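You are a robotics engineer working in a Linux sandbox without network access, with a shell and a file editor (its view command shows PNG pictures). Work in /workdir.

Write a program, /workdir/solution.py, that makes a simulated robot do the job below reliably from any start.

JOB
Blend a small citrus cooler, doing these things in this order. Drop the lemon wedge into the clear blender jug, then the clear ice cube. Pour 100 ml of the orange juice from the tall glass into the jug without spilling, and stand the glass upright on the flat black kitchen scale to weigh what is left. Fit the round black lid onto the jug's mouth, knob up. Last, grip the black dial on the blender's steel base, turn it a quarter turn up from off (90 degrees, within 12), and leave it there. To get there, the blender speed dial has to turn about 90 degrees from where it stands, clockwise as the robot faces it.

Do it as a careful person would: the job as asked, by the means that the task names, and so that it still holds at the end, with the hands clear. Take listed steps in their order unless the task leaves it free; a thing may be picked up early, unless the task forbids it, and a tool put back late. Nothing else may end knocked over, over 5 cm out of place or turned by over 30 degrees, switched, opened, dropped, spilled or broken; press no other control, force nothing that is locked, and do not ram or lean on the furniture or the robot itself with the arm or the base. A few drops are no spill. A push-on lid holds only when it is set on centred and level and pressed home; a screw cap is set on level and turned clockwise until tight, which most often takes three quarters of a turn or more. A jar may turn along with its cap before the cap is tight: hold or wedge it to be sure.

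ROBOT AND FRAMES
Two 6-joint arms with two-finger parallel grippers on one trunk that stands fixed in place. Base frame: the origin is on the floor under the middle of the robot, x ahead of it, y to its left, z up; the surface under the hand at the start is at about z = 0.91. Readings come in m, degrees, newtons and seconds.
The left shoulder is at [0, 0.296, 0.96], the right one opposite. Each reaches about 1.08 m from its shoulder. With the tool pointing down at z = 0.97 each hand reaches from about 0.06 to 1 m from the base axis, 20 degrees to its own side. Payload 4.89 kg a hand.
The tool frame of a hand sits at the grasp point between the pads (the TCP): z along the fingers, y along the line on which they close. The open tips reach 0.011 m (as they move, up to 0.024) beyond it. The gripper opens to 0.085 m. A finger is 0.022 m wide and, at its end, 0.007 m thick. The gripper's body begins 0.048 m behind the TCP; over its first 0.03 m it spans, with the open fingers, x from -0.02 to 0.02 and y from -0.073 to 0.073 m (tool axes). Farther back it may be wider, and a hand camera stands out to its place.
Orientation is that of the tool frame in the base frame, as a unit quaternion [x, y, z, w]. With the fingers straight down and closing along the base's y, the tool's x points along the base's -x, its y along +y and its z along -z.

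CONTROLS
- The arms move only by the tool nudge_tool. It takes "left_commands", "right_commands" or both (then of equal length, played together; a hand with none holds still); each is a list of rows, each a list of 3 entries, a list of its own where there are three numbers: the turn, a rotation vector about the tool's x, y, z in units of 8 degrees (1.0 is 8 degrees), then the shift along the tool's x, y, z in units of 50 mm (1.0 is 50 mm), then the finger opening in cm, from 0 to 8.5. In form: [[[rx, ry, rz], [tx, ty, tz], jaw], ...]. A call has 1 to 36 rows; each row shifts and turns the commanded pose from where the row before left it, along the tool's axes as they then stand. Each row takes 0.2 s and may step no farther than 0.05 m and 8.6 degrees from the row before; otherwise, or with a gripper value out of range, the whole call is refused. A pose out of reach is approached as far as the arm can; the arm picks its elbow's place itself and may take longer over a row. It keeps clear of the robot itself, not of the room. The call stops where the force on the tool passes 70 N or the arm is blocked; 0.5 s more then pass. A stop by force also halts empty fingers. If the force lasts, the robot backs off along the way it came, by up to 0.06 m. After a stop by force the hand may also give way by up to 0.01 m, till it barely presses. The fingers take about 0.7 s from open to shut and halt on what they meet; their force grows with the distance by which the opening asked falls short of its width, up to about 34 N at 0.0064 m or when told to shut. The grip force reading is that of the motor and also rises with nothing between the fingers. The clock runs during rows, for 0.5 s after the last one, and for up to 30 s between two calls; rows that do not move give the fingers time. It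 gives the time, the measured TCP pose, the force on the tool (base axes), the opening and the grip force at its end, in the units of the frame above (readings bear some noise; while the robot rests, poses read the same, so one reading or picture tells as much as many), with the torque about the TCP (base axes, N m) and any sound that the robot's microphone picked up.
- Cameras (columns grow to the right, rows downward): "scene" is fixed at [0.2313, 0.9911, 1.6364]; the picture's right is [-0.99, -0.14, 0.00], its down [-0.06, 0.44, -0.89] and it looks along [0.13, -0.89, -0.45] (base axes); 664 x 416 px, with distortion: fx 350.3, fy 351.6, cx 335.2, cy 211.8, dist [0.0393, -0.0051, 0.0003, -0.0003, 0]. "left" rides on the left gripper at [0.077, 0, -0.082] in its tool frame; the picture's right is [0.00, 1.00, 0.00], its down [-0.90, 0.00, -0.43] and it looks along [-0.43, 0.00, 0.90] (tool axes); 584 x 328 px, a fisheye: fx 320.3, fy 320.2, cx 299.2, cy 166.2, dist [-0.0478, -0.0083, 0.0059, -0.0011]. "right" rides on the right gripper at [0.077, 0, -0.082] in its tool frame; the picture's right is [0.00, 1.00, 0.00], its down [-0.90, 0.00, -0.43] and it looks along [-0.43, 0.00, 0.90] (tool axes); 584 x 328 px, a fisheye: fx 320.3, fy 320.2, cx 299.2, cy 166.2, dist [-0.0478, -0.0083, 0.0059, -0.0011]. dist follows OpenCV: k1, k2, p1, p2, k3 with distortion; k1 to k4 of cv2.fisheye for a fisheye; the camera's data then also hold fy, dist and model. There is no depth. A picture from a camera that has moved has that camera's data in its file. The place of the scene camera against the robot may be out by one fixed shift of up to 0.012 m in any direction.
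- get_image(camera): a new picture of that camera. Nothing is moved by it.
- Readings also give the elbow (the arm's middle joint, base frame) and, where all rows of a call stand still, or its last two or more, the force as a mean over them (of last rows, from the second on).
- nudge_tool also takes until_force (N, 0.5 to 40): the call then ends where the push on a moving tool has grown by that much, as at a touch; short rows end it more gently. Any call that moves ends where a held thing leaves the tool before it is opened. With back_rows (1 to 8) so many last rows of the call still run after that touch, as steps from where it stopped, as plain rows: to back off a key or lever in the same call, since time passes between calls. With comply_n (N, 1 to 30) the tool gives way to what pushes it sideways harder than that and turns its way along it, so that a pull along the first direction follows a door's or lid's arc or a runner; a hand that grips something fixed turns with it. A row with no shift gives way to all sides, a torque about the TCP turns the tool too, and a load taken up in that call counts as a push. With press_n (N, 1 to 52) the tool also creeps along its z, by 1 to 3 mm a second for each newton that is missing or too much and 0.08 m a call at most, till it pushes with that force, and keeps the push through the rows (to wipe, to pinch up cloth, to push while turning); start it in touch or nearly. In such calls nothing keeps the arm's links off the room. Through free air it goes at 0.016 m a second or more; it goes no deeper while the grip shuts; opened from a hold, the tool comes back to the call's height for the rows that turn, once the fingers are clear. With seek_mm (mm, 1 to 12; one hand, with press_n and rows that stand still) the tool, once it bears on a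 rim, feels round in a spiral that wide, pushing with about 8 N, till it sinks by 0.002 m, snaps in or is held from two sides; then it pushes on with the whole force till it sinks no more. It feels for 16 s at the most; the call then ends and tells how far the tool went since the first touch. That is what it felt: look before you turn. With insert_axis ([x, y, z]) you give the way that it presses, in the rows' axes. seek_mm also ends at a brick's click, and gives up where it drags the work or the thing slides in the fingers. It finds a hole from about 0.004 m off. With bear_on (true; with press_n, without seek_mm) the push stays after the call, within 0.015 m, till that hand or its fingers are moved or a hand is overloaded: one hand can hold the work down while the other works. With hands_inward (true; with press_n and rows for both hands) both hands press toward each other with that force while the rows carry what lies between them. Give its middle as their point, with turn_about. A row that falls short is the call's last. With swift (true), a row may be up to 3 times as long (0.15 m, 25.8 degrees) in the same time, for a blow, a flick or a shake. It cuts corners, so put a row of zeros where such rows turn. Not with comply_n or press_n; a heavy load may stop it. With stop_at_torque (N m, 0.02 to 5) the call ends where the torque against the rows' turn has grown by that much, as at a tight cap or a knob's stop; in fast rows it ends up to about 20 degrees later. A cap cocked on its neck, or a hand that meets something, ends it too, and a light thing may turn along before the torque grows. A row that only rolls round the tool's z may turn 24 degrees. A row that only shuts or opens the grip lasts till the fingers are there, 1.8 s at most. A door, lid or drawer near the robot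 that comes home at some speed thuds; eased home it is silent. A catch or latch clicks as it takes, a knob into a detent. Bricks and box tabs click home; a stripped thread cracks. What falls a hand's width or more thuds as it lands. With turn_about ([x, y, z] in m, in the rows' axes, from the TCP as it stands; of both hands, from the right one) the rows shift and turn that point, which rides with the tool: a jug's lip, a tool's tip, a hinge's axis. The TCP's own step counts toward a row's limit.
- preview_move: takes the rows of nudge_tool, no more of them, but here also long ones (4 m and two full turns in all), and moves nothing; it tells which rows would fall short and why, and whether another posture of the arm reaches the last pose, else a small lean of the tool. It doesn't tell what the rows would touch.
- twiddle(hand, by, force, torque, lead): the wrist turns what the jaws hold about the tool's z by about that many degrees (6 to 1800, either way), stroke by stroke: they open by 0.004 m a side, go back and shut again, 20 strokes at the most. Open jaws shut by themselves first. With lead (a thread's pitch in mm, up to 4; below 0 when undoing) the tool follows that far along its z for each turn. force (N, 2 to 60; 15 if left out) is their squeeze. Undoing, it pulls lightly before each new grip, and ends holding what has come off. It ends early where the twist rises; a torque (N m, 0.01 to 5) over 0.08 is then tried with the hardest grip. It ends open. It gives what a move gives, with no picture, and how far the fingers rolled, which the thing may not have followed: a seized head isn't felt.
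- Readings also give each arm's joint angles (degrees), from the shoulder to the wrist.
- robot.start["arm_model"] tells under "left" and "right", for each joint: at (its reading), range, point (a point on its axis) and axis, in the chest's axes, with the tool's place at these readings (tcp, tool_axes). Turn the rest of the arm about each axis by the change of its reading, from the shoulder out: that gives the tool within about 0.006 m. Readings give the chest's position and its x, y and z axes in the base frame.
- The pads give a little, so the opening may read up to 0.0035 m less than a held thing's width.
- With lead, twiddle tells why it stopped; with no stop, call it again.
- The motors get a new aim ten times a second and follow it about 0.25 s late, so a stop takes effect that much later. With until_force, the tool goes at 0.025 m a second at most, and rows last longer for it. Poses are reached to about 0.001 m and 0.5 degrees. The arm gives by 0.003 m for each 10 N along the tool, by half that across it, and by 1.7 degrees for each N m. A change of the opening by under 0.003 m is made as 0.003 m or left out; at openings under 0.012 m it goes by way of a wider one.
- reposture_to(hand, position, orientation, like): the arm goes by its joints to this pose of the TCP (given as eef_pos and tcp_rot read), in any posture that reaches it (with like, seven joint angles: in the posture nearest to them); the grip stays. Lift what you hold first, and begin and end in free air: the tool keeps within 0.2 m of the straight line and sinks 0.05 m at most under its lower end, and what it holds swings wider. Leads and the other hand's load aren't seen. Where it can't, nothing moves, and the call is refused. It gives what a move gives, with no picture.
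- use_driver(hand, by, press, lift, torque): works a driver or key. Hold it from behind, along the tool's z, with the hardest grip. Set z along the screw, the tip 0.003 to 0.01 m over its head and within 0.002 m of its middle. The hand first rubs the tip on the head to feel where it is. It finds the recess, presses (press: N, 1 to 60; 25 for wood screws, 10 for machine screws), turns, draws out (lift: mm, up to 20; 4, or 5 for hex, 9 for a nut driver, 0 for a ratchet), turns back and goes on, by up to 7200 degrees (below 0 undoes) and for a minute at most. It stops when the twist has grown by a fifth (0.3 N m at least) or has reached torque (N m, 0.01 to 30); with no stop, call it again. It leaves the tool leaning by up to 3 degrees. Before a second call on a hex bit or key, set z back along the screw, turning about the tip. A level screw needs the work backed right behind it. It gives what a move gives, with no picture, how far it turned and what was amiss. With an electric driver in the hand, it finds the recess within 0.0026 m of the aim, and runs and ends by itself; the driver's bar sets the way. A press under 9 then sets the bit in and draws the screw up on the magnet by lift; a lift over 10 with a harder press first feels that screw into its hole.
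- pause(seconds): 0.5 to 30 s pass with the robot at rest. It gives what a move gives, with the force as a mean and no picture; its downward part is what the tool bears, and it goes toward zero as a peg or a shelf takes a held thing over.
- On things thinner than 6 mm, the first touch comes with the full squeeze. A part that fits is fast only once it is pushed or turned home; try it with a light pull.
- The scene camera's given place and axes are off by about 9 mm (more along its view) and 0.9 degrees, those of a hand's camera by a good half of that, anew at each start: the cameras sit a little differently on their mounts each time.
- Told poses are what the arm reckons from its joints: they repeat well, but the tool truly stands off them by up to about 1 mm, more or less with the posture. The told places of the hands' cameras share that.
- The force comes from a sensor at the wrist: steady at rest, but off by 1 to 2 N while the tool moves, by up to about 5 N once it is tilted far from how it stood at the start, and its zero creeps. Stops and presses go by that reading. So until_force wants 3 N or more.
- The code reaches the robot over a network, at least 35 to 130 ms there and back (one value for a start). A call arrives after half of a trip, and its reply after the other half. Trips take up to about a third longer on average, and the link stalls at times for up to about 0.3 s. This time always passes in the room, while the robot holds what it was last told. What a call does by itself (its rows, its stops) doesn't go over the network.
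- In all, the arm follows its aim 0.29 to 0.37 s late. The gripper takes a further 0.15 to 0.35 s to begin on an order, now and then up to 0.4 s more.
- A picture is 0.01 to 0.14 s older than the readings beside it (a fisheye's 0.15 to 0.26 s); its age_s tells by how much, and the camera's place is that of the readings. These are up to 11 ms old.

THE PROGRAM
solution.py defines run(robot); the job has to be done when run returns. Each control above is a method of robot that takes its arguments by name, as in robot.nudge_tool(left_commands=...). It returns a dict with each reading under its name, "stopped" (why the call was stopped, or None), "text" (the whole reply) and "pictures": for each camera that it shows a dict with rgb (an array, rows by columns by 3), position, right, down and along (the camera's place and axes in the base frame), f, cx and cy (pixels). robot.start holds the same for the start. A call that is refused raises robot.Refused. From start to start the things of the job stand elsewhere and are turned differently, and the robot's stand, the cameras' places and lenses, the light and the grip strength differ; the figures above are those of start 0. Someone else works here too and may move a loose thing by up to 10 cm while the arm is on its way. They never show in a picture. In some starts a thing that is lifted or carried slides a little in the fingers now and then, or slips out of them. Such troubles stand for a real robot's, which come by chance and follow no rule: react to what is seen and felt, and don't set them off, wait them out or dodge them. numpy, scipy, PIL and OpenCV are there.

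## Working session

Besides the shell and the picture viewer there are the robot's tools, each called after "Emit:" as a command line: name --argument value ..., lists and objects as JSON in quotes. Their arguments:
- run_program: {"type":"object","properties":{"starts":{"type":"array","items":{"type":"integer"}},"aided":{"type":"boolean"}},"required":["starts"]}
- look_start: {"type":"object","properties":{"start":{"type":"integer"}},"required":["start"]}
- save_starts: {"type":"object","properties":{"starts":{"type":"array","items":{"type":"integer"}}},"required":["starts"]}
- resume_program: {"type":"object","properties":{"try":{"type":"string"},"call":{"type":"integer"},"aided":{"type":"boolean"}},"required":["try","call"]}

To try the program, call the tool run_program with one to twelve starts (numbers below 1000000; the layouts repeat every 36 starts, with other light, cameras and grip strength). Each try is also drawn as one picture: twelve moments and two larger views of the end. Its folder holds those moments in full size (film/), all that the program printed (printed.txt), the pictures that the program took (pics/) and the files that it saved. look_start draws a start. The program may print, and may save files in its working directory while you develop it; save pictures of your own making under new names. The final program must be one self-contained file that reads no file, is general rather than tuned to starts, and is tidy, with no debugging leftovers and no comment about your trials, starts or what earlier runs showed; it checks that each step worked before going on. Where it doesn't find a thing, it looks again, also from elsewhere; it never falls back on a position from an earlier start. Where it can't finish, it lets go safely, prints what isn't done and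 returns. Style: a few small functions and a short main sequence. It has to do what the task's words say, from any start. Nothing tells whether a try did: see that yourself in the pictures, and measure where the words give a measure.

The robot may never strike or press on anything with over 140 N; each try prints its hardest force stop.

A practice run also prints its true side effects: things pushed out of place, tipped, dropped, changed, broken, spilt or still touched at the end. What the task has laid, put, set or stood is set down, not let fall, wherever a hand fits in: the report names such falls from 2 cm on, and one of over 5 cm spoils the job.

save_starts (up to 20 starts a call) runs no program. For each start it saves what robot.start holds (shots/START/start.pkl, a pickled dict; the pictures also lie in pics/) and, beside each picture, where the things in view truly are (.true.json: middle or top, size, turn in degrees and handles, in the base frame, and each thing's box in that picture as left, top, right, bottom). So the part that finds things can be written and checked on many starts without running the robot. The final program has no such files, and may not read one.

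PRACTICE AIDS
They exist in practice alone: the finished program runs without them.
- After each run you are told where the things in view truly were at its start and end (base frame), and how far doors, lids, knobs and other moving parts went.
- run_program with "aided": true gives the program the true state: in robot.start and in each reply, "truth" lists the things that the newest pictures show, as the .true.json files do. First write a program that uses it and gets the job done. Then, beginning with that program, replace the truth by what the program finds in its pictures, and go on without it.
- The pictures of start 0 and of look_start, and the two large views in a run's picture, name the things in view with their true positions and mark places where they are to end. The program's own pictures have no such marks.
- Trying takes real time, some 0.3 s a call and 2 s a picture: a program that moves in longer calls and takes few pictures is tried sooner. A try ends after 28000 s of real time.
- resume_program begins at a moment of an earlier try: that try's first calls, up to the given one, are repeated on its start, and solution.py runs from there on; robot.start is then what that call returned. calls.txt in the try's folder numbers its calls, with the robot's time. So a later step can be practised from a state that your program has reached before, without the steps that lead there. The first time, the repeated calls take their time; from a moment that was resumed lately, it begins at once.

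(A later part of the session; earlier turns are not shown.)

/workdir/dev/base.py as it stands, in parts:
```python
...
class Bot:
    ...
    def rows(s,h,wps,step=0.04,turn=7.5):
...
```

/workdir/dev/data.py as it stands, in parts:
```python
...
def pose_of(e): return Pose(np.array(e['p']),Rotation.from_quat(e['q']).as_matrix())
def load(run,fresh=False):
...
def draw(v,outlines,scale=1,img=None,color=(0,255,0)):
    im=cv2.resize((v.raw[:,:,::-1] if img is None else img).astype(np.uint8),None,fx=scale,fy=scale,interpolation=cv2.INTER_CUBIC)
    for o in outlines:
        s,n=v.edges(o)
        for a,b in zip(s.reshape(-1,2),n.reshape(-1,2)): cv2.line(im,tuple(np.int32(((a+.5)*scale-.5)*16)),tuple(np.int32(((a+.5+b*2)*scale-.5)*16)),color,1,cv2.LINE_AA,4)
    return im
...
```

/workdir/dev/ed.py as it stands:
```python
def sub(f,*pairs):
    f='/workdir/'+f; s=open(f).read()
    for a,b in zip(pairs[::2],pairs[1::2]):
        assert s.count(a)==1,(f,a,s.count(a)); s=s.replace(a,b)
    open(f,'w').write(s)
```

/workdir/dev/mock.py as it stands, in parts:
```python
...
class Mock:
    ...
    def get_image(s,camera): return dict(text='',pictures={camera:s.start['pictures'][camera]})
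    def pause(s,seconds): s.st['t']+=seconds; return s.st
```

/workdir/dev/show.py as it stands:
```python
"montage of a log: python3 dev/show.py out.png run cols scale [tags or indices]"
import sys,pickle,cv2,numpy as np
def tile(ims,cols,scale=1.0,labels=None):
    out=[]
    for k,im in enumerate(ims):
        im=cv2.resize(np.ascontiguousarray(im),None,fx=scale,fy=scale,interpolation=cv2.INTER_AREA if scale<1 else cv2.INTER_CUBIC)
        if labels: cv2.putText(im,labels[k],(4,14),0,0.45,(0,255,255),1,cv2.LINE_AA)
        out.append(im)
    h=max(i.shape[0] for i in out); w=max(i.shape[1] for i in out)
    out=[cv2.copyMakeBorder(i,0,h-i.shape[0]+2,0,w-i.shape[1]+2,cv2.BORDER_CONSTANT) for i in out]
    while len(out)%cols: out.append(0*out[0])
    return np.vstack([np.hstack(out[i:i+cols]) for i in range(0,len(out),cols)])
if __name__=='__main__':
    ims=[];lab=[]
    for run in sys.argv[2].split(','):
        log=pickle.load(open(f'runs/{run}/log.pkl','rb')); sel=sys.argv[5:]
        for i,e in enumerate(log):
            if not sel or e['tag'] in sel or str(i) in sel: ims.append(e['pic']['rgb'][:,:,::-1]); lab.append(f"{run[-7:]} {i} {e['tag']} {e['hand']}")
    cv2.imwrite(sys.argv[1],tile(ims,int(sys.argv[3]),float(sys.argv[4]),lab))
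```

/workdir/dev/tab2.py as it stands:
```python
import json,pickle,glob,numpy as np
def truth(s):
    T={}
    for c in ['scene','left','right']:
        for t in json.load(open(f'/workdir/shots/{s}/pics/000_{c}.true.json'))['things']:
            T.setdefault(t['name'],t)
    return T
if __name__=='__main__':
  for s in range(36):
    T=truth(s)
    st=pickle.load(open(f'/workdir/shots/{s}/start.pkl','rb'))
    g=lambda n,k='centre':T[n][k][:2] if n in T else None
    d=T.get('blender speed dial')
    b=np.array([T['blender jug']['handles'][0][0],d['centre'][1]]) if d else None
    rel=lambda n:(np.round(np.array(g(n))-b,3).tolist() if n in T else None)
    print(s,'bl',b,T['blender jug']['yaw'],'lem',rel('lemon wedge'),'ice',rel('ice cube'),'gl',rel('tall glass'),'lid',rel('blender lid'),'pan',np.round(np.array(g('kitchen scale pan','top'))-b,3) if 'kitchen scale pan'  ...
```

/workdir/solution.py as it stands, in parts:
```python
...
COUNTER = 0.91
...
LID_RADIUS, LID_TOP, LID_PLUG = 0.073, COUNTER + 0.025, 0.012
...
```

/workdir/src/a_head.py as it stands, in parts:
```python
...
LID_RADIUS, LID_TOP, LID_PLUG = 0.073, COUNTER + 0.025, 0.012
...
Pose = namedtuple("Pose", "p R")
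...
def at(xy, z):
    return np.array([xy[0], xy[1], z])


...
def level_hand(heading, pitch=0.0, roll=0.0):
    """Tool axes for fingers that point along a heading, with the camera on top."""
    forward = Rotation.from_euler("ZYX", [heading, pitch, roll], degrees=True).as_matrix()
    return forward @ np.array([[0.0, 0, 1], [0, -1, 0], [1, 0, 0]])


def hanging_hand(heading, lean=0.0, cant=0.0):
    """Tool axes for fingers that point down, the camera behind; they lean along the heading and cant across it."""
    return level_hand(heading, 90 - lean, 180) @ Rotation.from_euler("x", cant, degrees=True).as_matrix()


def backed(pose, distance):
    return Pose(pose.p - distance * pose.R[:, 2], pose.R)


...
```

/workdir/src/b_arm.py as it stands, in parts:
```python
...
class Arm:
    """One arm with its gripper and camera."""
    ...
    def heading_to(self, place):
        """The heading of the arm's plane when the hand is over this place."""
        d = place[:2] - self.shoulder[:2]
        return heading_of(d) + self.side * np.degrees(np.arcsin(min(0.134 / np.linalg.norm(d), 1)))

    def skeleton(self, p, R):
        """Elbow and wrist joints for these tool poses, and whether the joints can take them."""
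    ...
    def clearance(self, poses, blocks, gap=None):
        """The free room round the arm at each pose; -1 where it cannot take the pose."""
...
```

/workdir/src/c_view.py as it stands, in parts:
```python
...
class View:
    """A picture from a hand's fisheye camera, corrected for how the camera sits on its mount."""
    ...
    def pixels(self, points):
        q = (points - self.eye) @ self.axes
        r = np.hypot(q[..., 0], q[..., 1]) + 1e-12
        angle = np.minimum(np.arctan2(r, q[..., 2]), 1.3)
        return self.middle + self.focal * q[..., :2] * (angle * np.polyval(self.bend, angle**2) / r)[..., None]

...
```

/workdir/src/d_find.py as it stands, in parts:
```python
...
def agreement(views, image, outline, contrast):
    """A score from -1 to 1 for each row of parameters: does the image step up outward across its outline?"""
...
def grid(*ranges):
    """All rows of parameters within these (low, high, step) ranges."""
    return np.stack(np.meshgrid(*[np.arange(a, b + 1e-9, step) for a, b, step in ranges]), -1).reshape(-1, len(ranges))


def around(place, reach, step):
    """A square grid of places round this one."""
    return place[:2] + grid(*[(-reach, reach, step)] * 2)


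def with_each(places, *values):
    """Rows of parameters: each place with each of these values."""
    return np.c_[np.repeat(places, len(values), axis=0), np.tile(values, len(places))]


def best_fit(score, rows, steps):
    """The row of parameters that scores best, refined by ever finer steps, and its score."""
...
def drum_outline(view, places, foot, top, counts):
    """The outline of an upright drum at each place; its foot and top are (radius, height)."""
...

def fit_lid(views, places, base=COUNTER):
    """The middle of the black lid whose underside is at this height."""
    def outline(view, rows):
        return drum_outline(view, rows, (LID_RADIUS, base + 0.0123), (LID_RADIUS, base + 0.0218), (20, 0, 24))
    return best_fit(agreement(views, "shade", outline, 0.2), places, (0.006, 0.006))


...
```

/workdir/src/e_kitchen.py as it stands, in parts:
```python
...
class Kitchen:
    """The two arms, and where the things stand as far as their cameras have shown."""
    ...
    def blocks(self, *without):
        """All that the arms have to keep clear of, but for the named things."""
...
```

View /workdir/runs/032_start457/film.png

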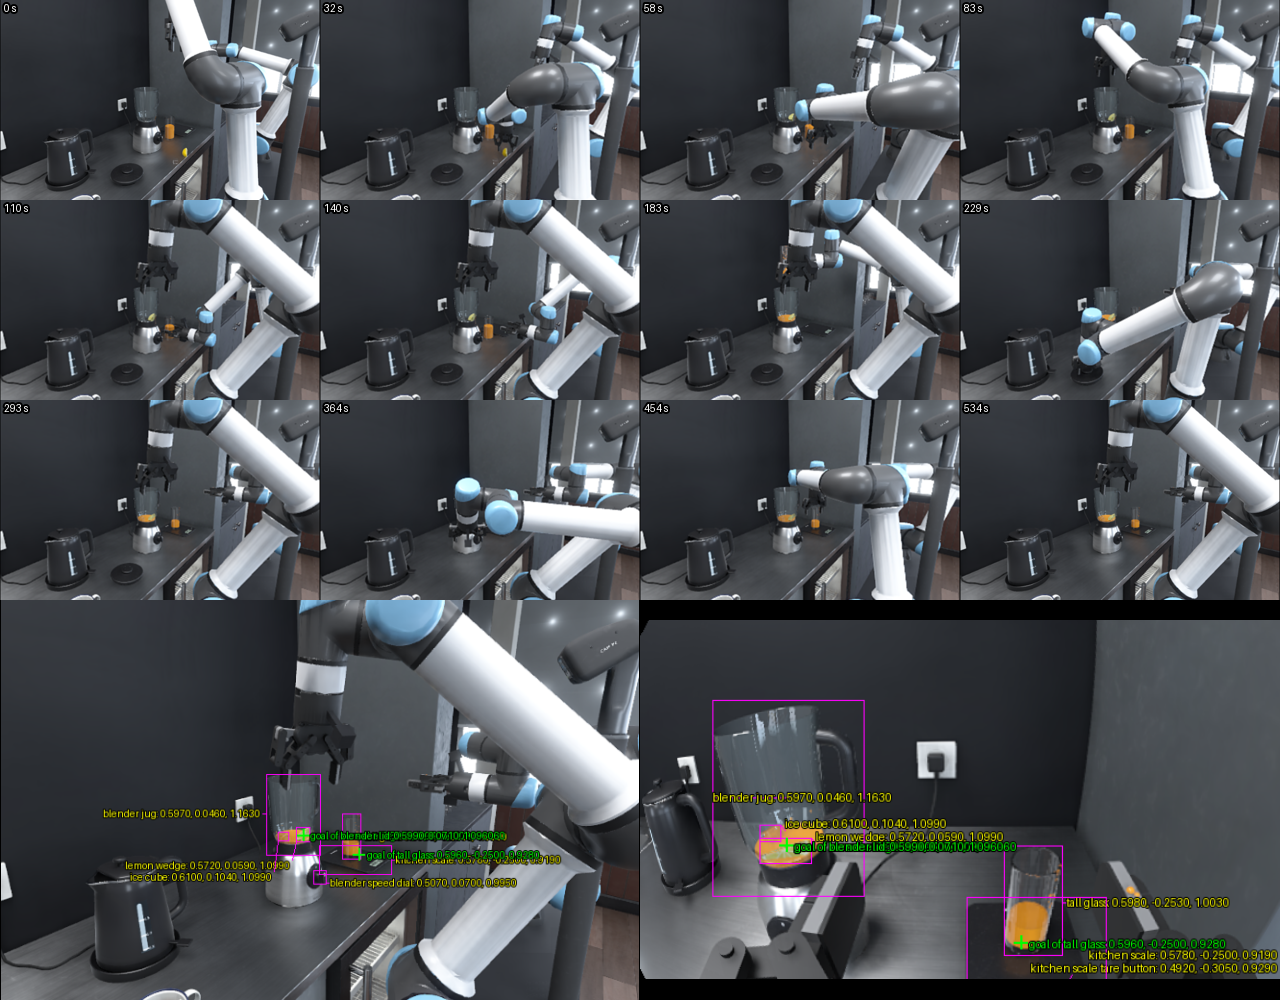

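```bash
cd /workdir/runs; for n in 458 466; do echo == $n; sed -n '/check_scale/,$p' 032_start$n/dev.txt | grep -v "fit_scale\|fit_juice" | sed -n '7,22p' | cut -c1-230; done; grep -h -A3 "lid_in_hand" 03[12]*/dev.txt 019*/dev.txt | grep "until_force': 8" | awk '{print $10}' | tr '\n' ' '; cd ../dev; python3 - <<'E'
exec(open('data.py').read())
ims=[];lab=[]
for run in ('032_start457','032_start466','032_start458'):
  for v in load(run):
    if v.tag in('fit_lid_on_jug/lid_in_hand',) or (v.tag=='fit_lid_on_jug' and v.gap<0.08 and len(ims)<6): ims.append(v.raw[:,:,::-1]); lab.append(f'{run} {v.i}')
L=load('032_start457'); v=L[29]; s=v.pixels(np.array([0.504,0.334,0.929])).astype(int)
for v in L:
    if v.tag=='turn_dial' or v.tag=='stand_on_scale': break
cv2.imwrite('v.png',tile([np.clip(i*1.6,0,255).astype(np.uint8) for i in ims],3,0.8,lab))
E
```

```text
== 458
157 189 pic 24 left fit_lid_on_jug
157 189    fit_blender 1 [0.6494 0.1193] 0.5 
162 192 pic 25 left fit_lid_on_jug/inspect
162 192    fit_lid 1 [0.5538 0.3354] 0.89 err [-0.2 -0.6]
163 194  > left {} [0.53, 0.3409, 1.0306] 0.0753 [-0.1, -0.1, -0.1] []
168 196 pic 26 left fit_lid_on_jug
168 196    fit_lid 1 [0.5543 0.3352] 0.85 err [ 0.3 -0.8]
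170 199  > left {'until_force': 5} [0.5542, 0.3362, 0.9559] 0.0753 [0.0, 0.8, 0.0] []
171 201  > left {} [0.5543, 0.3362, 0.9581] 0.0507 [-0.8, 0.5, 4.4] []
173 203  > left {} [0.554, 0.3361, 1.0343] 0.0183 [-0.4, 0.9, -0.9] ['stopped in row 5 (left hand): the held thing left the tool; the commanded pose is now the measured one']
174 204  > left {} [0.554, 0.3361, 1.0344] 0.0 [-0.2, 0.9, -0.8] []
174 204 PRINT Trouble: the left hand did not get where it was sent (stopped in row 5 (left hand): the held thing left the tool; the commanded pose is now the measured one).
175 206  > left {} [0.5539, 0.3361, 1.0344] 0.0445 [-0.5, 0.9, -1.0] []
177 210  > left {'until_force': 10} [0.5366, 0.3406, 1.102] 0.0445 [-0.4, 1.0, -0.2] []
178 211  > left {} [0.5366, 0.3407, 1.102] 0.085 [-0.3, 0.8, -0.3] []
183 215 pic 27 left overlook
== 466
207 239 pic 32 left fit_lid_on_jug
207 239    fit_blender 1 [0.5495 0.0698] 0.54 
212 242 pic 33 left fit_lid_on_jug/inspect
212 242    fit_lid 1 [0.4536 0.3254] 0.89 err [-0.4  0.4]
213 244  > left {} [0.431, 0.3337, 1.03] 0.0749 [-0.7, -1.0, -0.2] []
218 246 pic 34 left fit_lid_on_jug
218 246    fit_lid 1 [0.4538 0.3253] 0.84 err [-0.2  0.3]
220 249  > left {'until_force': 5} [0.4547, 0.325, 0.9562] 0.0749 [-0.4, -0.5, 1.2] []
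221 251  > left {} [0.4545, 0.325, 0.9563] 0.0 [-0.8, -0.9, 1.2] []
221 251 PRINT Trouble: the fingers shut to 0.000 m, not on the lid's knob.
222 253  > left {} [0.4545, 0.325, 0.9563] 0.0435 [-0.4, -1.0, 1.3] []
224 256  > left {'until_force': 10} [0.4381, 0.3322, 1.0236] 0.0435 [-0.3, 0.0, 0.2] []
225 258  > left {} [0.4382, 0.3322, 1.0236] 0.0851 [-0.5, -0.2, 0.1] []
230 262 pic 35 left overlook
232 263 pic 36 right overlook
232 263    fit_lid 2 [0.5283 0.2713] 0.91 err [-1.7  1.3]
0.0512 0.0508 0.0512 0.0499 0.0522 0.0522 0.0504 0.0504 0.0508 0.0504 0.0507 0.052 0.0512 0.052 0.0517 0.0507 0.0521 0.0514 0.0514 0.0522 0.0517 0.0503 0.0512 0.0508 0.0521 
```

View /workdir/dev/v.png

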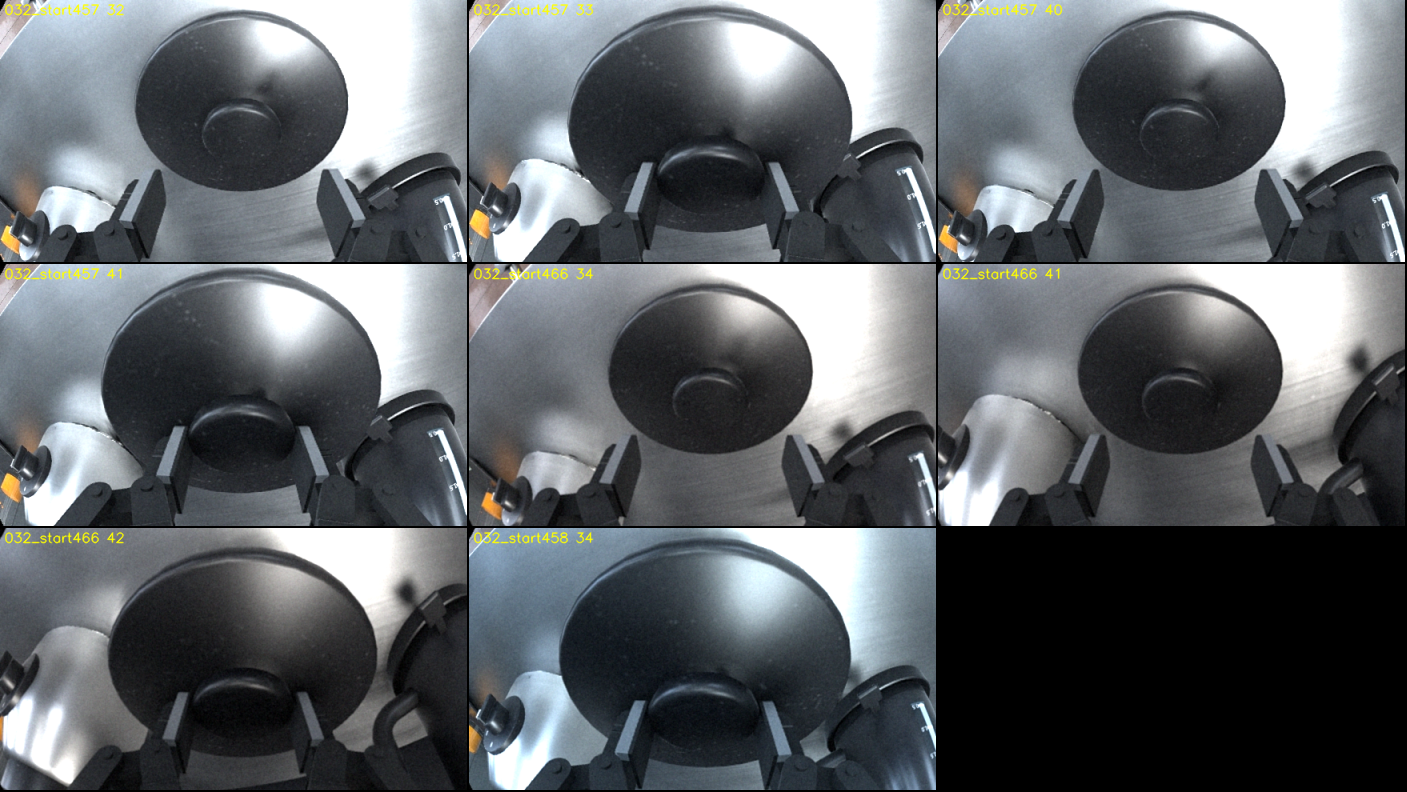

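```bash
cd /workdir/dev; cat > w5.py <<'E'
exec(open('data.py').read())
import mock
for n in range(36):
    r=mock.Mock(n); T=r.T; B=np.array(T['blender speed dial']['pivot'][:2])+[0.081,0]
    Arm.view=lambda s,r:None
    k=Kitchen(r); k.places=dict(blender=B,scale=np.r_[B+[-0.022,-0.32],0],lid=np.array(T['blender lid']['centre'][:2]))
    k.places['weighed glass']=k.pan
    a=k.left
    for arm,pose,j in ((k.right,Pose(np.array([0.33, -0.17, 1.25]), level_hand(0)),-140),(a,Pose(np.array([0.32, 0.36, 1.34]), hanging_hand(-25, 12)),80)):
        arm.reply=dict(arm.reply); arm.reply[arm.name+'_eef_pos']=pose.p; arm.reply[arm.name+'_tcp_rot']=Rotation.from_matrix(pose.R).as_quat(); arm.reply[arm.name+'_joint angles']=[0]*5+[j,0]
    out=f'{n} B{B.round(2)}'
    for lean in (0,5,10,15):
        h=a.heading_to(B)
        top=[Pose(at(B,z),hanging_hand(h,lean)) for z in (1.30,1.33,1.35)]
        sk=a.skeleton(np.array([top[-1].p]),np.array([top[-1].R])); reach=np.linalg.norm((sk[2][0]-a.shoulder))
        ways=[[backed(Pose(at(k.places["lid"], LID_TOP + 0.0215), hanging_hand(h+d, lean)), distance) for distance in (0.12, 0.08, 0.05, 0)] for d in [0, 15, -15, 30, -30, 45, -45, -60]]
        room=max(a.clearance(w,k.blocks('lid','counter'),0.075).min() for w in ways)
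        out+=f' | {lean}: top {(a.clearance(top,k.blocks("lid"),0.05)>-1).sum()} {reach:.3f} pick {room:.3f}'
    print(out)
E
python3 w5.py; grep -n "" ../runs/032_start457/calls.txt | sed -n '213,222p'; sed -n '/lid_in_hand/,+6p' ../runs/032_start460/dev.txt | cut -c1-150
```

```text
0 B[0.55 0.02] | 0: top 2 0.817 pick 0.060 | 5: top 3 0.797 pick 0.056 | 10: top 3 0.775 pick 0.052 | 15: top 3 0.754 pick 0.051
1 B[0.6  0.02] | 0: top 1 0.843 pick 0.052 | 5: top 2 0.822 pick 0.046 | 10: top 3 0.801 pick 0.048 | 15: top 3 0.779 pick 0.049
2 B[0.6  0.07] | 0: top 2 0.825 pick 0.065 | 5: top 3 0.804 pick 0.075 | 10: top 3 0.783 pick 0.081 | 15: top 3 0.761 pick 0.088
3 B[0.65 0.02] | 0: top 0 0.872 pick 0.132 | 5: top 0 0.850 pick 0.134 | 10: top 1 0.829 pick 0.135 | 15: top 3 0.806 pick 0.136
4 B[0.65 0.12] | 0: top 1 0.837 pick 0.124 | 5: top 2 0.816 pick 0.127 | 10: top 3 0.794 pick 0.130 | 15: top 3 0.772 pick 0.129
5 B[0.55 0.02] | 0: top 2 0.817 pick 0.109 | 5: top 3 0.797 pick 0.103 | 10: top 3 0.775 pick 0.104 | 15: top 3 0.753 pick 0.106
6 B[0.6  0.02] | 0: top 1 0.844 pick 0.048 | 5: top 2 0.823 pick 0.057 | 10: top 3 0.801 pick 0.067 | 15: top 3 0.779 pick 0.076
7 B[0.6  0.07] | 0: top 2 0.825 pick 0.109 | 5: top 3 0.804 pick 0.117 | 10: top 3 0.783 pick 0.111 | 15: top 3 0.761 pick 0.110
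8 B[0.55 0.07] | 0: top 3 0.798 pick 0.131 | 5: top 3 0.778 pick 0.141 | 10: top 3 0.757 pick 0.151 | 15: top 3 0.735 pick 0.144
9 B[0.6  0.02] | 0: top 1 0.844 pick 0.061 | 5: top 2 0.823 pick 0.058 | 10: top 3 0.801 pick 0.055 | 15: top 3 0.779 pick 0.057
10 B[0.65 0.07] | 0: top 0 0.853 pick 0.146 | 5: top 1 0.832 pick 0.143 | 10: top 2 0.810 pick 0.141 | 15: top 3 0.788 pick 0.144
11 B[0.6  0.12] | 0: top 3 0.808 pick 0.048 | 5: top 3 0.787 pick 0.058 | 10: top 3 0.766 pick 0.067 | 15: top 3 0.745 pick 0.077
12 B[0.55 0.07] | 0: top 3 0.798 pick 0.085 | 5: top 3 0.778 pick 0.084 | 10: top 3 0.757 pick 0.081 | 15: top 3 0.735 pick 0.083
13 B[0.55 0.12] | 0: top 3 0.781 pick 0.131 | 5: top 3 0.761 pick 0.134 | 10: top 3 0.741 pick 0.138 | 15: top 3 0.719 pick 0.139
14 B[0.65 0.07] | 0: top 0 0.853 pick 0.095 | 5: top 1 0.832 pick 0.096 | 10: top 2 0.810 pick 0.096 | 15: top 3 0.788 pick 0.099
15 B[0.6  0.07] | 0: top 2 0.824 pick 0.060 | 5: top 3 0.804 pick 0.069 | 10: top 3 0.782 pick 0.079 | 15: top 3 0.760 pick 0.088
16 B[0.6  0.07] | 0: top 2 0.825 pick 0.126 | 5: top 3 0.804 pick 0.136 | 10: top 3 0.783 pick 0.145 | 15: top 3 0.761 pick 0.146
17 B[0.55 0.07] | 0: top 3 0.798 pick 0.113 | 5: top 3 0.778 pick 0.111 | 10: top 3 0.757 pick 0.108 | 15: top 3 0.735 pick 0.109
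18 B[0.6  0.02] | 0: top 1 0.844 pick 0.133 | 5: top 2 0.823 pick 0.135 | 10: top 3 0.801 pick 0.138 | 15: top 3 0.779 pick 0.138
19 B[0.6  0.07] | 0: top 2 0.824 pick 0.121 | 5: top 3 0.804 pick 0.121 | 10: top 3 0.783 pick 0.122 | 15: top 3 0.761 pick 0.122
20 B[0.6  0.12] | 0: top 3 0.808 pick 0.048 | 5: top 3 0.787 pick 0.058 | 10: top 3 0.766 pick 0.067 | 15: top 3 0.745 pick 0.077
21 B[0.65 0.12] | 0: top 1 0.837 pick 0.109 | 5: top 2 0.816 pick 0.112 | 10: top 3 0.794 pick 0.114 | 15: top 3 0.772 pick 0.117
22 B[0.6  0.02] | 0: top 1 0.843 pick 0.067 | 5: top 2 0.823 pick 0.077 | 10: top 3 0.801 pick 0.087 | 15: top 3 0.779 pick 0.096
23 B[0.65 0.07] | 0: top 0 0.853 pick 0.114 | 5: top 1 0.832 pick 0.124 | 10: top 2 0.811 pick 0.133 | 15: top 3 0.788 pick 0.135
24 B[0.55 0.02] | 0: top 2 0.817 pick 0.100 | 5: top 3 0.797 pick 0.096 | 10: top 3 0.776 pick 0.094 | 15: top 3 0.754 pick 0.096
25 B[0.6  0.07] | 0: top 2 0.824 pick 0.111 | 5: top 3 0.804 pick 0.113 | 10: top 3 0.782 pick 0.113 | 15: top 3 0.761 pick 0.112
26 B[0.65 0.12] | 0: top 1 0.837 pick 0.107 | 5: top 2 0.816 pick 0.112 | 10: top 3 0.794 pick 0.109 | 15: top 3 0.772 pick 0.106
27 B[0.6  0.07] | 0: top 2 0.825 pick 0.134 | 5: top 3 0.804 pick 0.134 | 10: top 3 0.783 pick 0.136 | 15: top 3 0.761 pick 0.137
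28 B[0.6  0.07] | 0: top 2 0.824 pick 0.051 | 5: top 3 0.804 pick 0.047 | 10: top 3 0.782 pick 0.049 | 15: top 3 0.761 pick 0.051
29 B[0.6  0.07] | 0: top 2 0.825 pick 0.110 | 5: top 3 0.804 pick 0.106 | 10: top 3 0.783 pick 0.108 | 15: top 3 0.761 pick 0.111
30 B[0.6  0.07] | 0: top 2 0.825 pick 0.083 | 5: top 3 0.804 pick 0.093 | 10: top 3 0.783 pick 0.103 | 15: top 3 0.761 pick 0.112
31 B[0.65 0.07] | 0: top 0 0.853 pick 0.080 | 5: top 1 0.832 pick 0.078 | 10: top 2 0.810 pick 0.079 | 15: top 3 0.788 pick 0.081
32 B[0.6  0.07] | 0: top 2 0.824 pick 0.057 | 5: top 3 0.804 pick 0.067 | 10: top 3 0.783 pick 0.076 | 15: top 3 0.761 pick 0.079
33 B[0.55 0.07] | 0: top 3 0.798 pick 0.144 | 5: top 3 0.778 pick 0.145 | 10: top 3 0.757 pick 0.146 | 15: top 3 0.735 pick 0.146
34 B[0.55 0.07] | 0: top 3 0.798 pick 0.112 | 5: top 3 0.778 pick 0.112 | 10: top 3 0.757 pick 0.112 | 15: top 3 0.735 pick 0.112
35 B[0.55 0.02] | 0: top 2 0.817 pick 0.107 | 5: top 3 0.797 pick 0.103 | 10: top 3 0.775 pick 0.105 | 15: top 3 0.754 pick 0.107
213:213 240.5 s nudge_tool
214:214 240.6 s preview_move
215:215 241.5 s nudge_tool
216:216 241.6 s preview_move
217:217 245.4 s nudge_tool
218:218 245.4 s preview_move
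219:219 262.8 s nudge_tool
220:220 262.8 s preview_move
221:221 265.1 s nudge_tool
222:222 265.2 s preview_move
173 192 pic 27 left fit_lid_on_jug/lid_in_hand
173 192    fit_lid 1 [0.4392 0.4212] 0.76 err [-0.8 -0.8]
178 203  > left {'until_force': 8} [0.5993, 0.0707, 1.3003] 0.052 [-0.9, 0.1, 1.4] ["stopped in row 19 (left hand): the force on the tool changed by a
180 205  > left {'press_n': 25} [0.5988, 0.0707, 1.3001] 0.052 [3.6, 1.3, 24.8] []
181 207  > left {} [0.5991, 0.0707, 1.3001] 0.0748 [-0.3, -0.2, 0.7] []
185 209  > left {} [0.5841, 0.0762, 1.3575] 0.0748 [0.2, 0.2, -0.3] []
186 211  > left {} [0.5837, 0.0762, 1.3577] 0.0847 [0.0, 0.2, -0.4] []
```

```bash
cd /workdir/dev; python3 - <<'E'
from ed import sub
sub('src/d_find.py','''def fit_lid(views, places, base=COUNTER):
    """The middle of the black lid whose underside is at this height."""
    def outline(view, rows):
        return drum_outline(view, rows, (LID_RADIUS, base + 0.0123), (LID_RADIUS, base + 0.0218), (20, 0, 24))
    return best_fit(agreement(views, "shade", outline, 0.2), places, (0.006, 0.006))
''','''def fit_lid(views, places):
    """The middle of the black lid's underside: on the counter, or at any height if the places have one."""
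    def outline(view, rows):
        base = rows[:, 2:] if rows.shape[1] > 2 else COUNTER
        return drum_outline(view, rows[:, :2], (LID_RADIUS, base + 0.0123), (LID_RADIUS, base + 0.0218), (20, 0, 24))
    return best_fit(agreement(views, "shade", outline, 0.2), places, [0.006] * places.shape[1])
''')
E
cat > w6.py <<'E'
exec(open('data.py').read())
for run in sorted(f.split('/')[-2] for f in glob.glob('/workdir/runs/03[12]*/log.pkl')):
    for v in load(run):
        if v.tag.endswith('lid_in_hand'):
            c=np.array(v.T['blender lid']['centre'])-[0,0,0.0195]
            r,s=fit_lid([v],with_each(around(c+[0.003,-0.002,0],0.012,0.006),*(c[2]+np.array([-0.008,-0.002,0.004]))))
            print(run,((r-c)*1000).round(1),round(s,2),(v.pose.R.T@(c-v.pose.p)).round(4))
E
python3 w6.py
cat > r7.py <<'E'
import pickle
def run(robot):
    log=[]
    def shot():
        r=robot.pause(seconds=0.5); p=robot.get_image(camera='left'); log.append(dict(pic=p['pictures']['left'],p=r['left_eef_pos'],q=r['left_tcp_rot'],gap=r['left_finger_gap'],truth=p.get('truth')))
    shot(); pickle.dump(log,open('log2.pkl','wb'))
E
cp r7.py ../solution.py
```

```text
031_start446 [-0.4 -0.7  0.3] 0.8 [0.0124 0.0006 0.0466]
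031_start447 [-0.6 -0.1  0.1] 0.84 [0.0118 0.0002 0.0465]
031_start448 [0.2 0.3 0.1] 0.84 [ 0.0127 -0.0006  0.0467]
031_start449 [-0.9  0.1 -0.5] 0.8 [0.011  0.0001 0.0463]
031_start450 [ 0.4 -0.3  0.3] 0.83 [ 0.0126 -0.0003  0.0468]
031_start453 [ 0.6 -0.3 -0.5] 0.73 [ 0.0121 -0.0001  0.0463]
031_start454 [-1.1 -0.5 -0.7] 0.75 [0.0122 0.0005 0.046 ]
032_start452 [ 1.5  0.4 -0.9] 0.74 [ 0.0134 -0.0005  0.0467]
032_start455 [-0.2 -0.1 -0.5] 0.82 [ 0.0116 -0.0002  0.0466]
032_start457 [-0.6  1.4  7.8] 0.58 [ 0.0116 -0.0006  0.047 ]
032_start457 [-0.2  0.6  0.1] 0.84 [ 0.0122 -0.0005  0.0491]
032_start458 [-0.2 -0.5  0.4] 0.78 [0.0131 0.0002 0.0465]
032_start460 [-0.8 -0.9 -0.7] 0.79 [0.0112 0.0008 0.0464]
032_start461 [-0.7 -0.1  0.2] 0.75 [0.0109 0.0004 0.0465]
032_start462 [ 0.  -0.7  0.2] 0.84 [0.013  0.0006 0.0459]
032_start464 [-0.6 -0.1  1.6] 0.67 [0.0122 0.0002 0.046 ]
032_start466 [ 0.2  0.1 -0.9] 0.86 [ 0.0117 -0.0002  0.0459]
032_start467 [0.4 0.2 0.2] 0.77 [ 0.0112 -0.0007  0.0477]
```

Emit:
resume_program --try "032_start457" --call 217 --aided true

```text
start 457: the program ran to its end; ended at 247 s after 2 calls; force stops 0; side effects: blender lid is still touched; picture: runs/033_start457/film.png
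truly, at the start (base frame, m): lemon wedge middle [0.383, -0.003, 0.918]; blender jug middle [0.6, 0.045, 1.163], turned -90.0 degrees; ice cube middle [0.374, 0.118, 0.922], turned 126.0 degrees; tall glass middle [0.556, -0.108, 0.985], turned 127.0 degrees; kitchen scale pan top [0.596, -0.25, 0.928], turned -90.0 degrees; blender lid middle [0.504, 0.334, 0.929], turned -91.0 degrees; blender speed dial middle [0.507, 0.07, 0.995], turned to 0.0 degrees (shut 0.0, open 120.0); kitchen scale tare button middle [0.492, -0.305, 0.929], slid to -0.0 (shut 0.0, open 0.002); kitchen scale middle [0.578, -0.25, 0.919], turned -90.0 degrees
truly, at the end (base frame, m): lemon wedge middle [0.574, 0.056, 1.099]; blender jug middle [0.6, 0.045, 1.163], turned -90.0 degrees; ice cube middle [0.608, 0.104, 1.099], turned 165.0 degrees; tall glass middle [0.598, -0.253, 1.003], turned 103.0 degrees; kitchen scale pan top [0.596, -0.25, 0.928], turned -90.0 degrees; blender lid middle [0.599, 0.071, 1.272], turned -95.0 degrees; blender speed dial middle [0.507, 0.07, 0.995], turned to 0.0 degrees (shut 0.0, open 120.0); blender middle [0.6, 0.07, 0.985], turned -90.0 degrees; kitchen scale tare button middle [0.492, -0.305, 0.929], slid to -0.0 (shut 0.0, open 0.002); kitchen scale middle [0.578, -0.25, 0.919], turned -90.0 degrees; blender cord middle [0.83, -0.03, 0.949]
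truly, parts that move: blender speed dial turns from 0 (shut) to 120 (open) degrees: 0 at the start, 0 to 0 on the way, 0 at the end; kitchen scale tare button slides from 0 (shut) to 2 (open) mm: -0 at the start, -0 to -0 on the way, -0 at the end; kettle switch turns from 0 (shut) to 14 (open) degrees: 0 at the start, 0 to 0 on the way, 0 at the end; top sink unit drawer slides from 0 (shut) to 475 (open) mm: 0 at the start, 0 to 0 on the way, 0 at the end; kettle lid turns from 0 (shut) to 82 (open) degrees: -0 at the start, -0 to -0 on the way, -0 at the end; second sink unit drawer slides from 0 (shut) to 475 (open) mm: 0 at the start, 0 to 0 on the way, 0 at the end
```

Emit:
resume_program --try "032_start460" --call 180 --aided true

```text
start 460: the program ran to its end; ended at 206 s after 2 calls; force stops 0; side effects: blender lid is still touched; picture: runs/034_start460/film.png
truly, at the start (base frame, m): lemon wedge middle [0.392, -0.209, 0.918]; blender jug middle [0.6, 0.045, 1.163], turned -90.0 degrees; ice cube middle [0.394, -0.086, 0.922], turned 142.0 degrees; tall glass middle [0.54, -0.1, 0.985], turned -90.0 degrees; kitchen scale pan top [0.596, -0.25, 0.928], turned -90.0 degrees; blender lid middle [0.44, 0.422, 0.929], turned -168.0 degrees; blender speed dial middle [0.507, 0.07, 0.995], turned to 0.0 degrees (shut 0.0, open 120.0)
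truly, at the end (base frame, m): lemon wedge middle [0.619, 0.046, 1.1]; blender jug middle [0.6, 0.045, 1.163], turned -90.0 degrees; ice cube middle [0.621, 0.097, 1.099], turned 143.0 degrees; tall glass middle [0.6, -0.251, 1.003], turned -116.0 degrees; kitchen scale pan top [0.596, -0.25, 0.928], turned -90.0 degrees; blender lid middle [0.6, 0.071, 1.272], turned -167.0 degrees; blender speed dial middle [0.507, 0.07, 0.995], turned to 0.0 degrees (shut 0.0, open 120.0); blender middle [0.6, 0.07, 0.985], turned -90.0 degrees; kitchen scale tare button middle [0.492, -0.305, 0.929], slid to -0.0 (shut 0.0, open 0.002); kitchen scale middle [0.578, -0.25, 0.919], turned -90.0 degrees; blender cord middle [0.83, -0.03, 0.949]
truly, parts that move: blender speed dial turns from 0 (shut) to 120 (open) degrees: 0 at the start, 0 to 0 on the way, 0 at the end; kitchen scale tare button slides from 0 (shut) to 2 (open) mm: -0 at the start, -0 to -0 on the way, -0 at the end; bottle cooler door turns from 0 (shut) to 112 (open) degrees: 0 at the start, 0 to 0 on the way, 0 at the end; kettle switch turns from 0 (shut) to 14 (open) degrees: 0 at the start, 0 to 0 on the way, 0 at the end; top sink unit drawer slides from 0 (shut) to 475 (open) mm: 0 at the start, 0 to 0 on the way, 0 at the end; kettle lid turns from 0 (shut) to 82 (open) degrees: -0 at the start, -0 to -0 on the way, -0 at the end; second sink unit drawer slides from 0 (shut) to 475 (open) mm: 0 at the start, 0 to 0 on the way, 0 at the end
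```

```bash
cd /workdir/dev; cat > w6.py <<'E'
exec(open('data.py').read())
def fit_lid(views, places):
    def outline(view, rows):
        base = rows[:, 2:] if rows.shape[1] > 2 else COUNTER
        return drum_outline(view, rows[:, :2], (LID_RADIUS, base + 0.0123), (LID_RADIUS, base + 0.0218), (20, 0, 24))
    return best_fit(agreement(views, "shade", outline, 0.2), places, [0.002] * places.shape[1])
V=[]
for run in sorted(f.split('/')[-2] for f in glob.glob('/workdir/runs/03[12]*/log.pkl')):
    V+=[v for v in load(run) if v.tag.endswith('lid_in_hand')]
for run,src in (('033_start457','032_start457'),('034_start460','032_start460')):
    e=pickle.load(open(f'/workdir/runs/{run}/log2.pkl','rb'))[0]
    v=View(e['pic'],pose_of(e),e['gap'],load(src)[1].mount if load(src)[1].hand=='left' else load(src)[0].mount); v.T={t['name']:t for t in e['truth']}; v.run=run; v.raw=e['pic']['rgb']; V.append(v)
ims=[]
for v in V:
    c=np.array(v.T['blender lid']['centre'])-[0,0,0.0195]
    r,s=fit_lid([v],c+[0.003,-0.002,0.003]+grid((-0.008,0.008,0.002),(-0.008,0.008,0.002),(-0.012,0.004,0.002)))
    print(v.run,((r-c)*1000).round(1),round(s,2),(v.pose.R.T@(c-v.pose.p)).round(4),v.T['blender lid']['tilt'])
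    if v in V[-2:]: ims.append(draw(v,[drum_outline(v, r[None, :2], (LID_RADIUS, r[2] + 0.0123), (LID_RADIUS, r[2] + 0.0218), (20, 0, 24))[0]],1.3))
cv2.imwrite('v.png',np.hstack(ims))
E
python3 w6.py
```

```text
031_start446 [-0.5 -0.5  0.5] 0.8 [0.0124 0.0006 0.0466] 0
031_start447 [-0.5 -0.2  0. ] 0.84 [0.0118 0.0002 0.0465] 0
031_start448 [ 0.3  0.  -0.2] 0.84 [ 0.0127 -0.0006  0.0467] 0
031_start449 [-1.   0.  -0.5] 0.8 [0.011  0.0001 0.0463] 0
031_start450 [ 0.3 -0.3  0.3] 0.83 [ 0.0126 -0.0003  0.0468] 0
031_start453 [ 0.5 -0.3 -0.3] 0.72 [ 0.0121 -0.0001  0.0463] 0
031_start454 [-1.  -0.5 -1. ] 0.75 [0.0122 0.0005 0.046 ] 0
032_start452 [ 1.5  0.5 -1. ] 0.74 [ 0.0134 -0.0005  0.0467] 0
032_start455 [-0.2  0.  -0.3] 0.82 [ 0.0116 -0.0002  0.0466] 0
032_start457 [0.  0.5 0.2] 0.79 [ 0.0116 -0.0006  0.047 ] 0
032_start457 [-0.2  0.5 -0. ] 0.83 [ 0.0122 -0.0005  0.0491] 0
032_start458 [ 0.  -0.5  0.2] 0.77 [0.0131 0.0002 0.0465] 0
032_start460 [-0.8 -1.  -0.8] 0.79 [0.0112 0.0008 0.0464] 0
032_start461 [-0.7 -0.3  0.2] 0.74 [0.0109 0.0004 0.0465] 0
032_start462 [ 0.  -0.7  0.3] 0.83 [0.013  0.0006 0.0459] 0
032_start464 [-0.5 -0.5 -1.5] 0.69 [0.0122 0.0002 0.046 ] 0
032_start466 [ 0.2  0.  -1. ] 0.87 [ 0.0117 -0.0002  0.0459] 0
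032_start467 [0.3 0.5 0.5] 0.77 [ 0.0112 -0.0007  0.0477] 0
033_start457 [ 0.5  0.  -2.3] 0.67 [0.0136 0.0003 0.0534] 0
034_start460 [ 0.   0.5 -0.3] 0.63 [0.0119 0.0004 0.0461] 0
```

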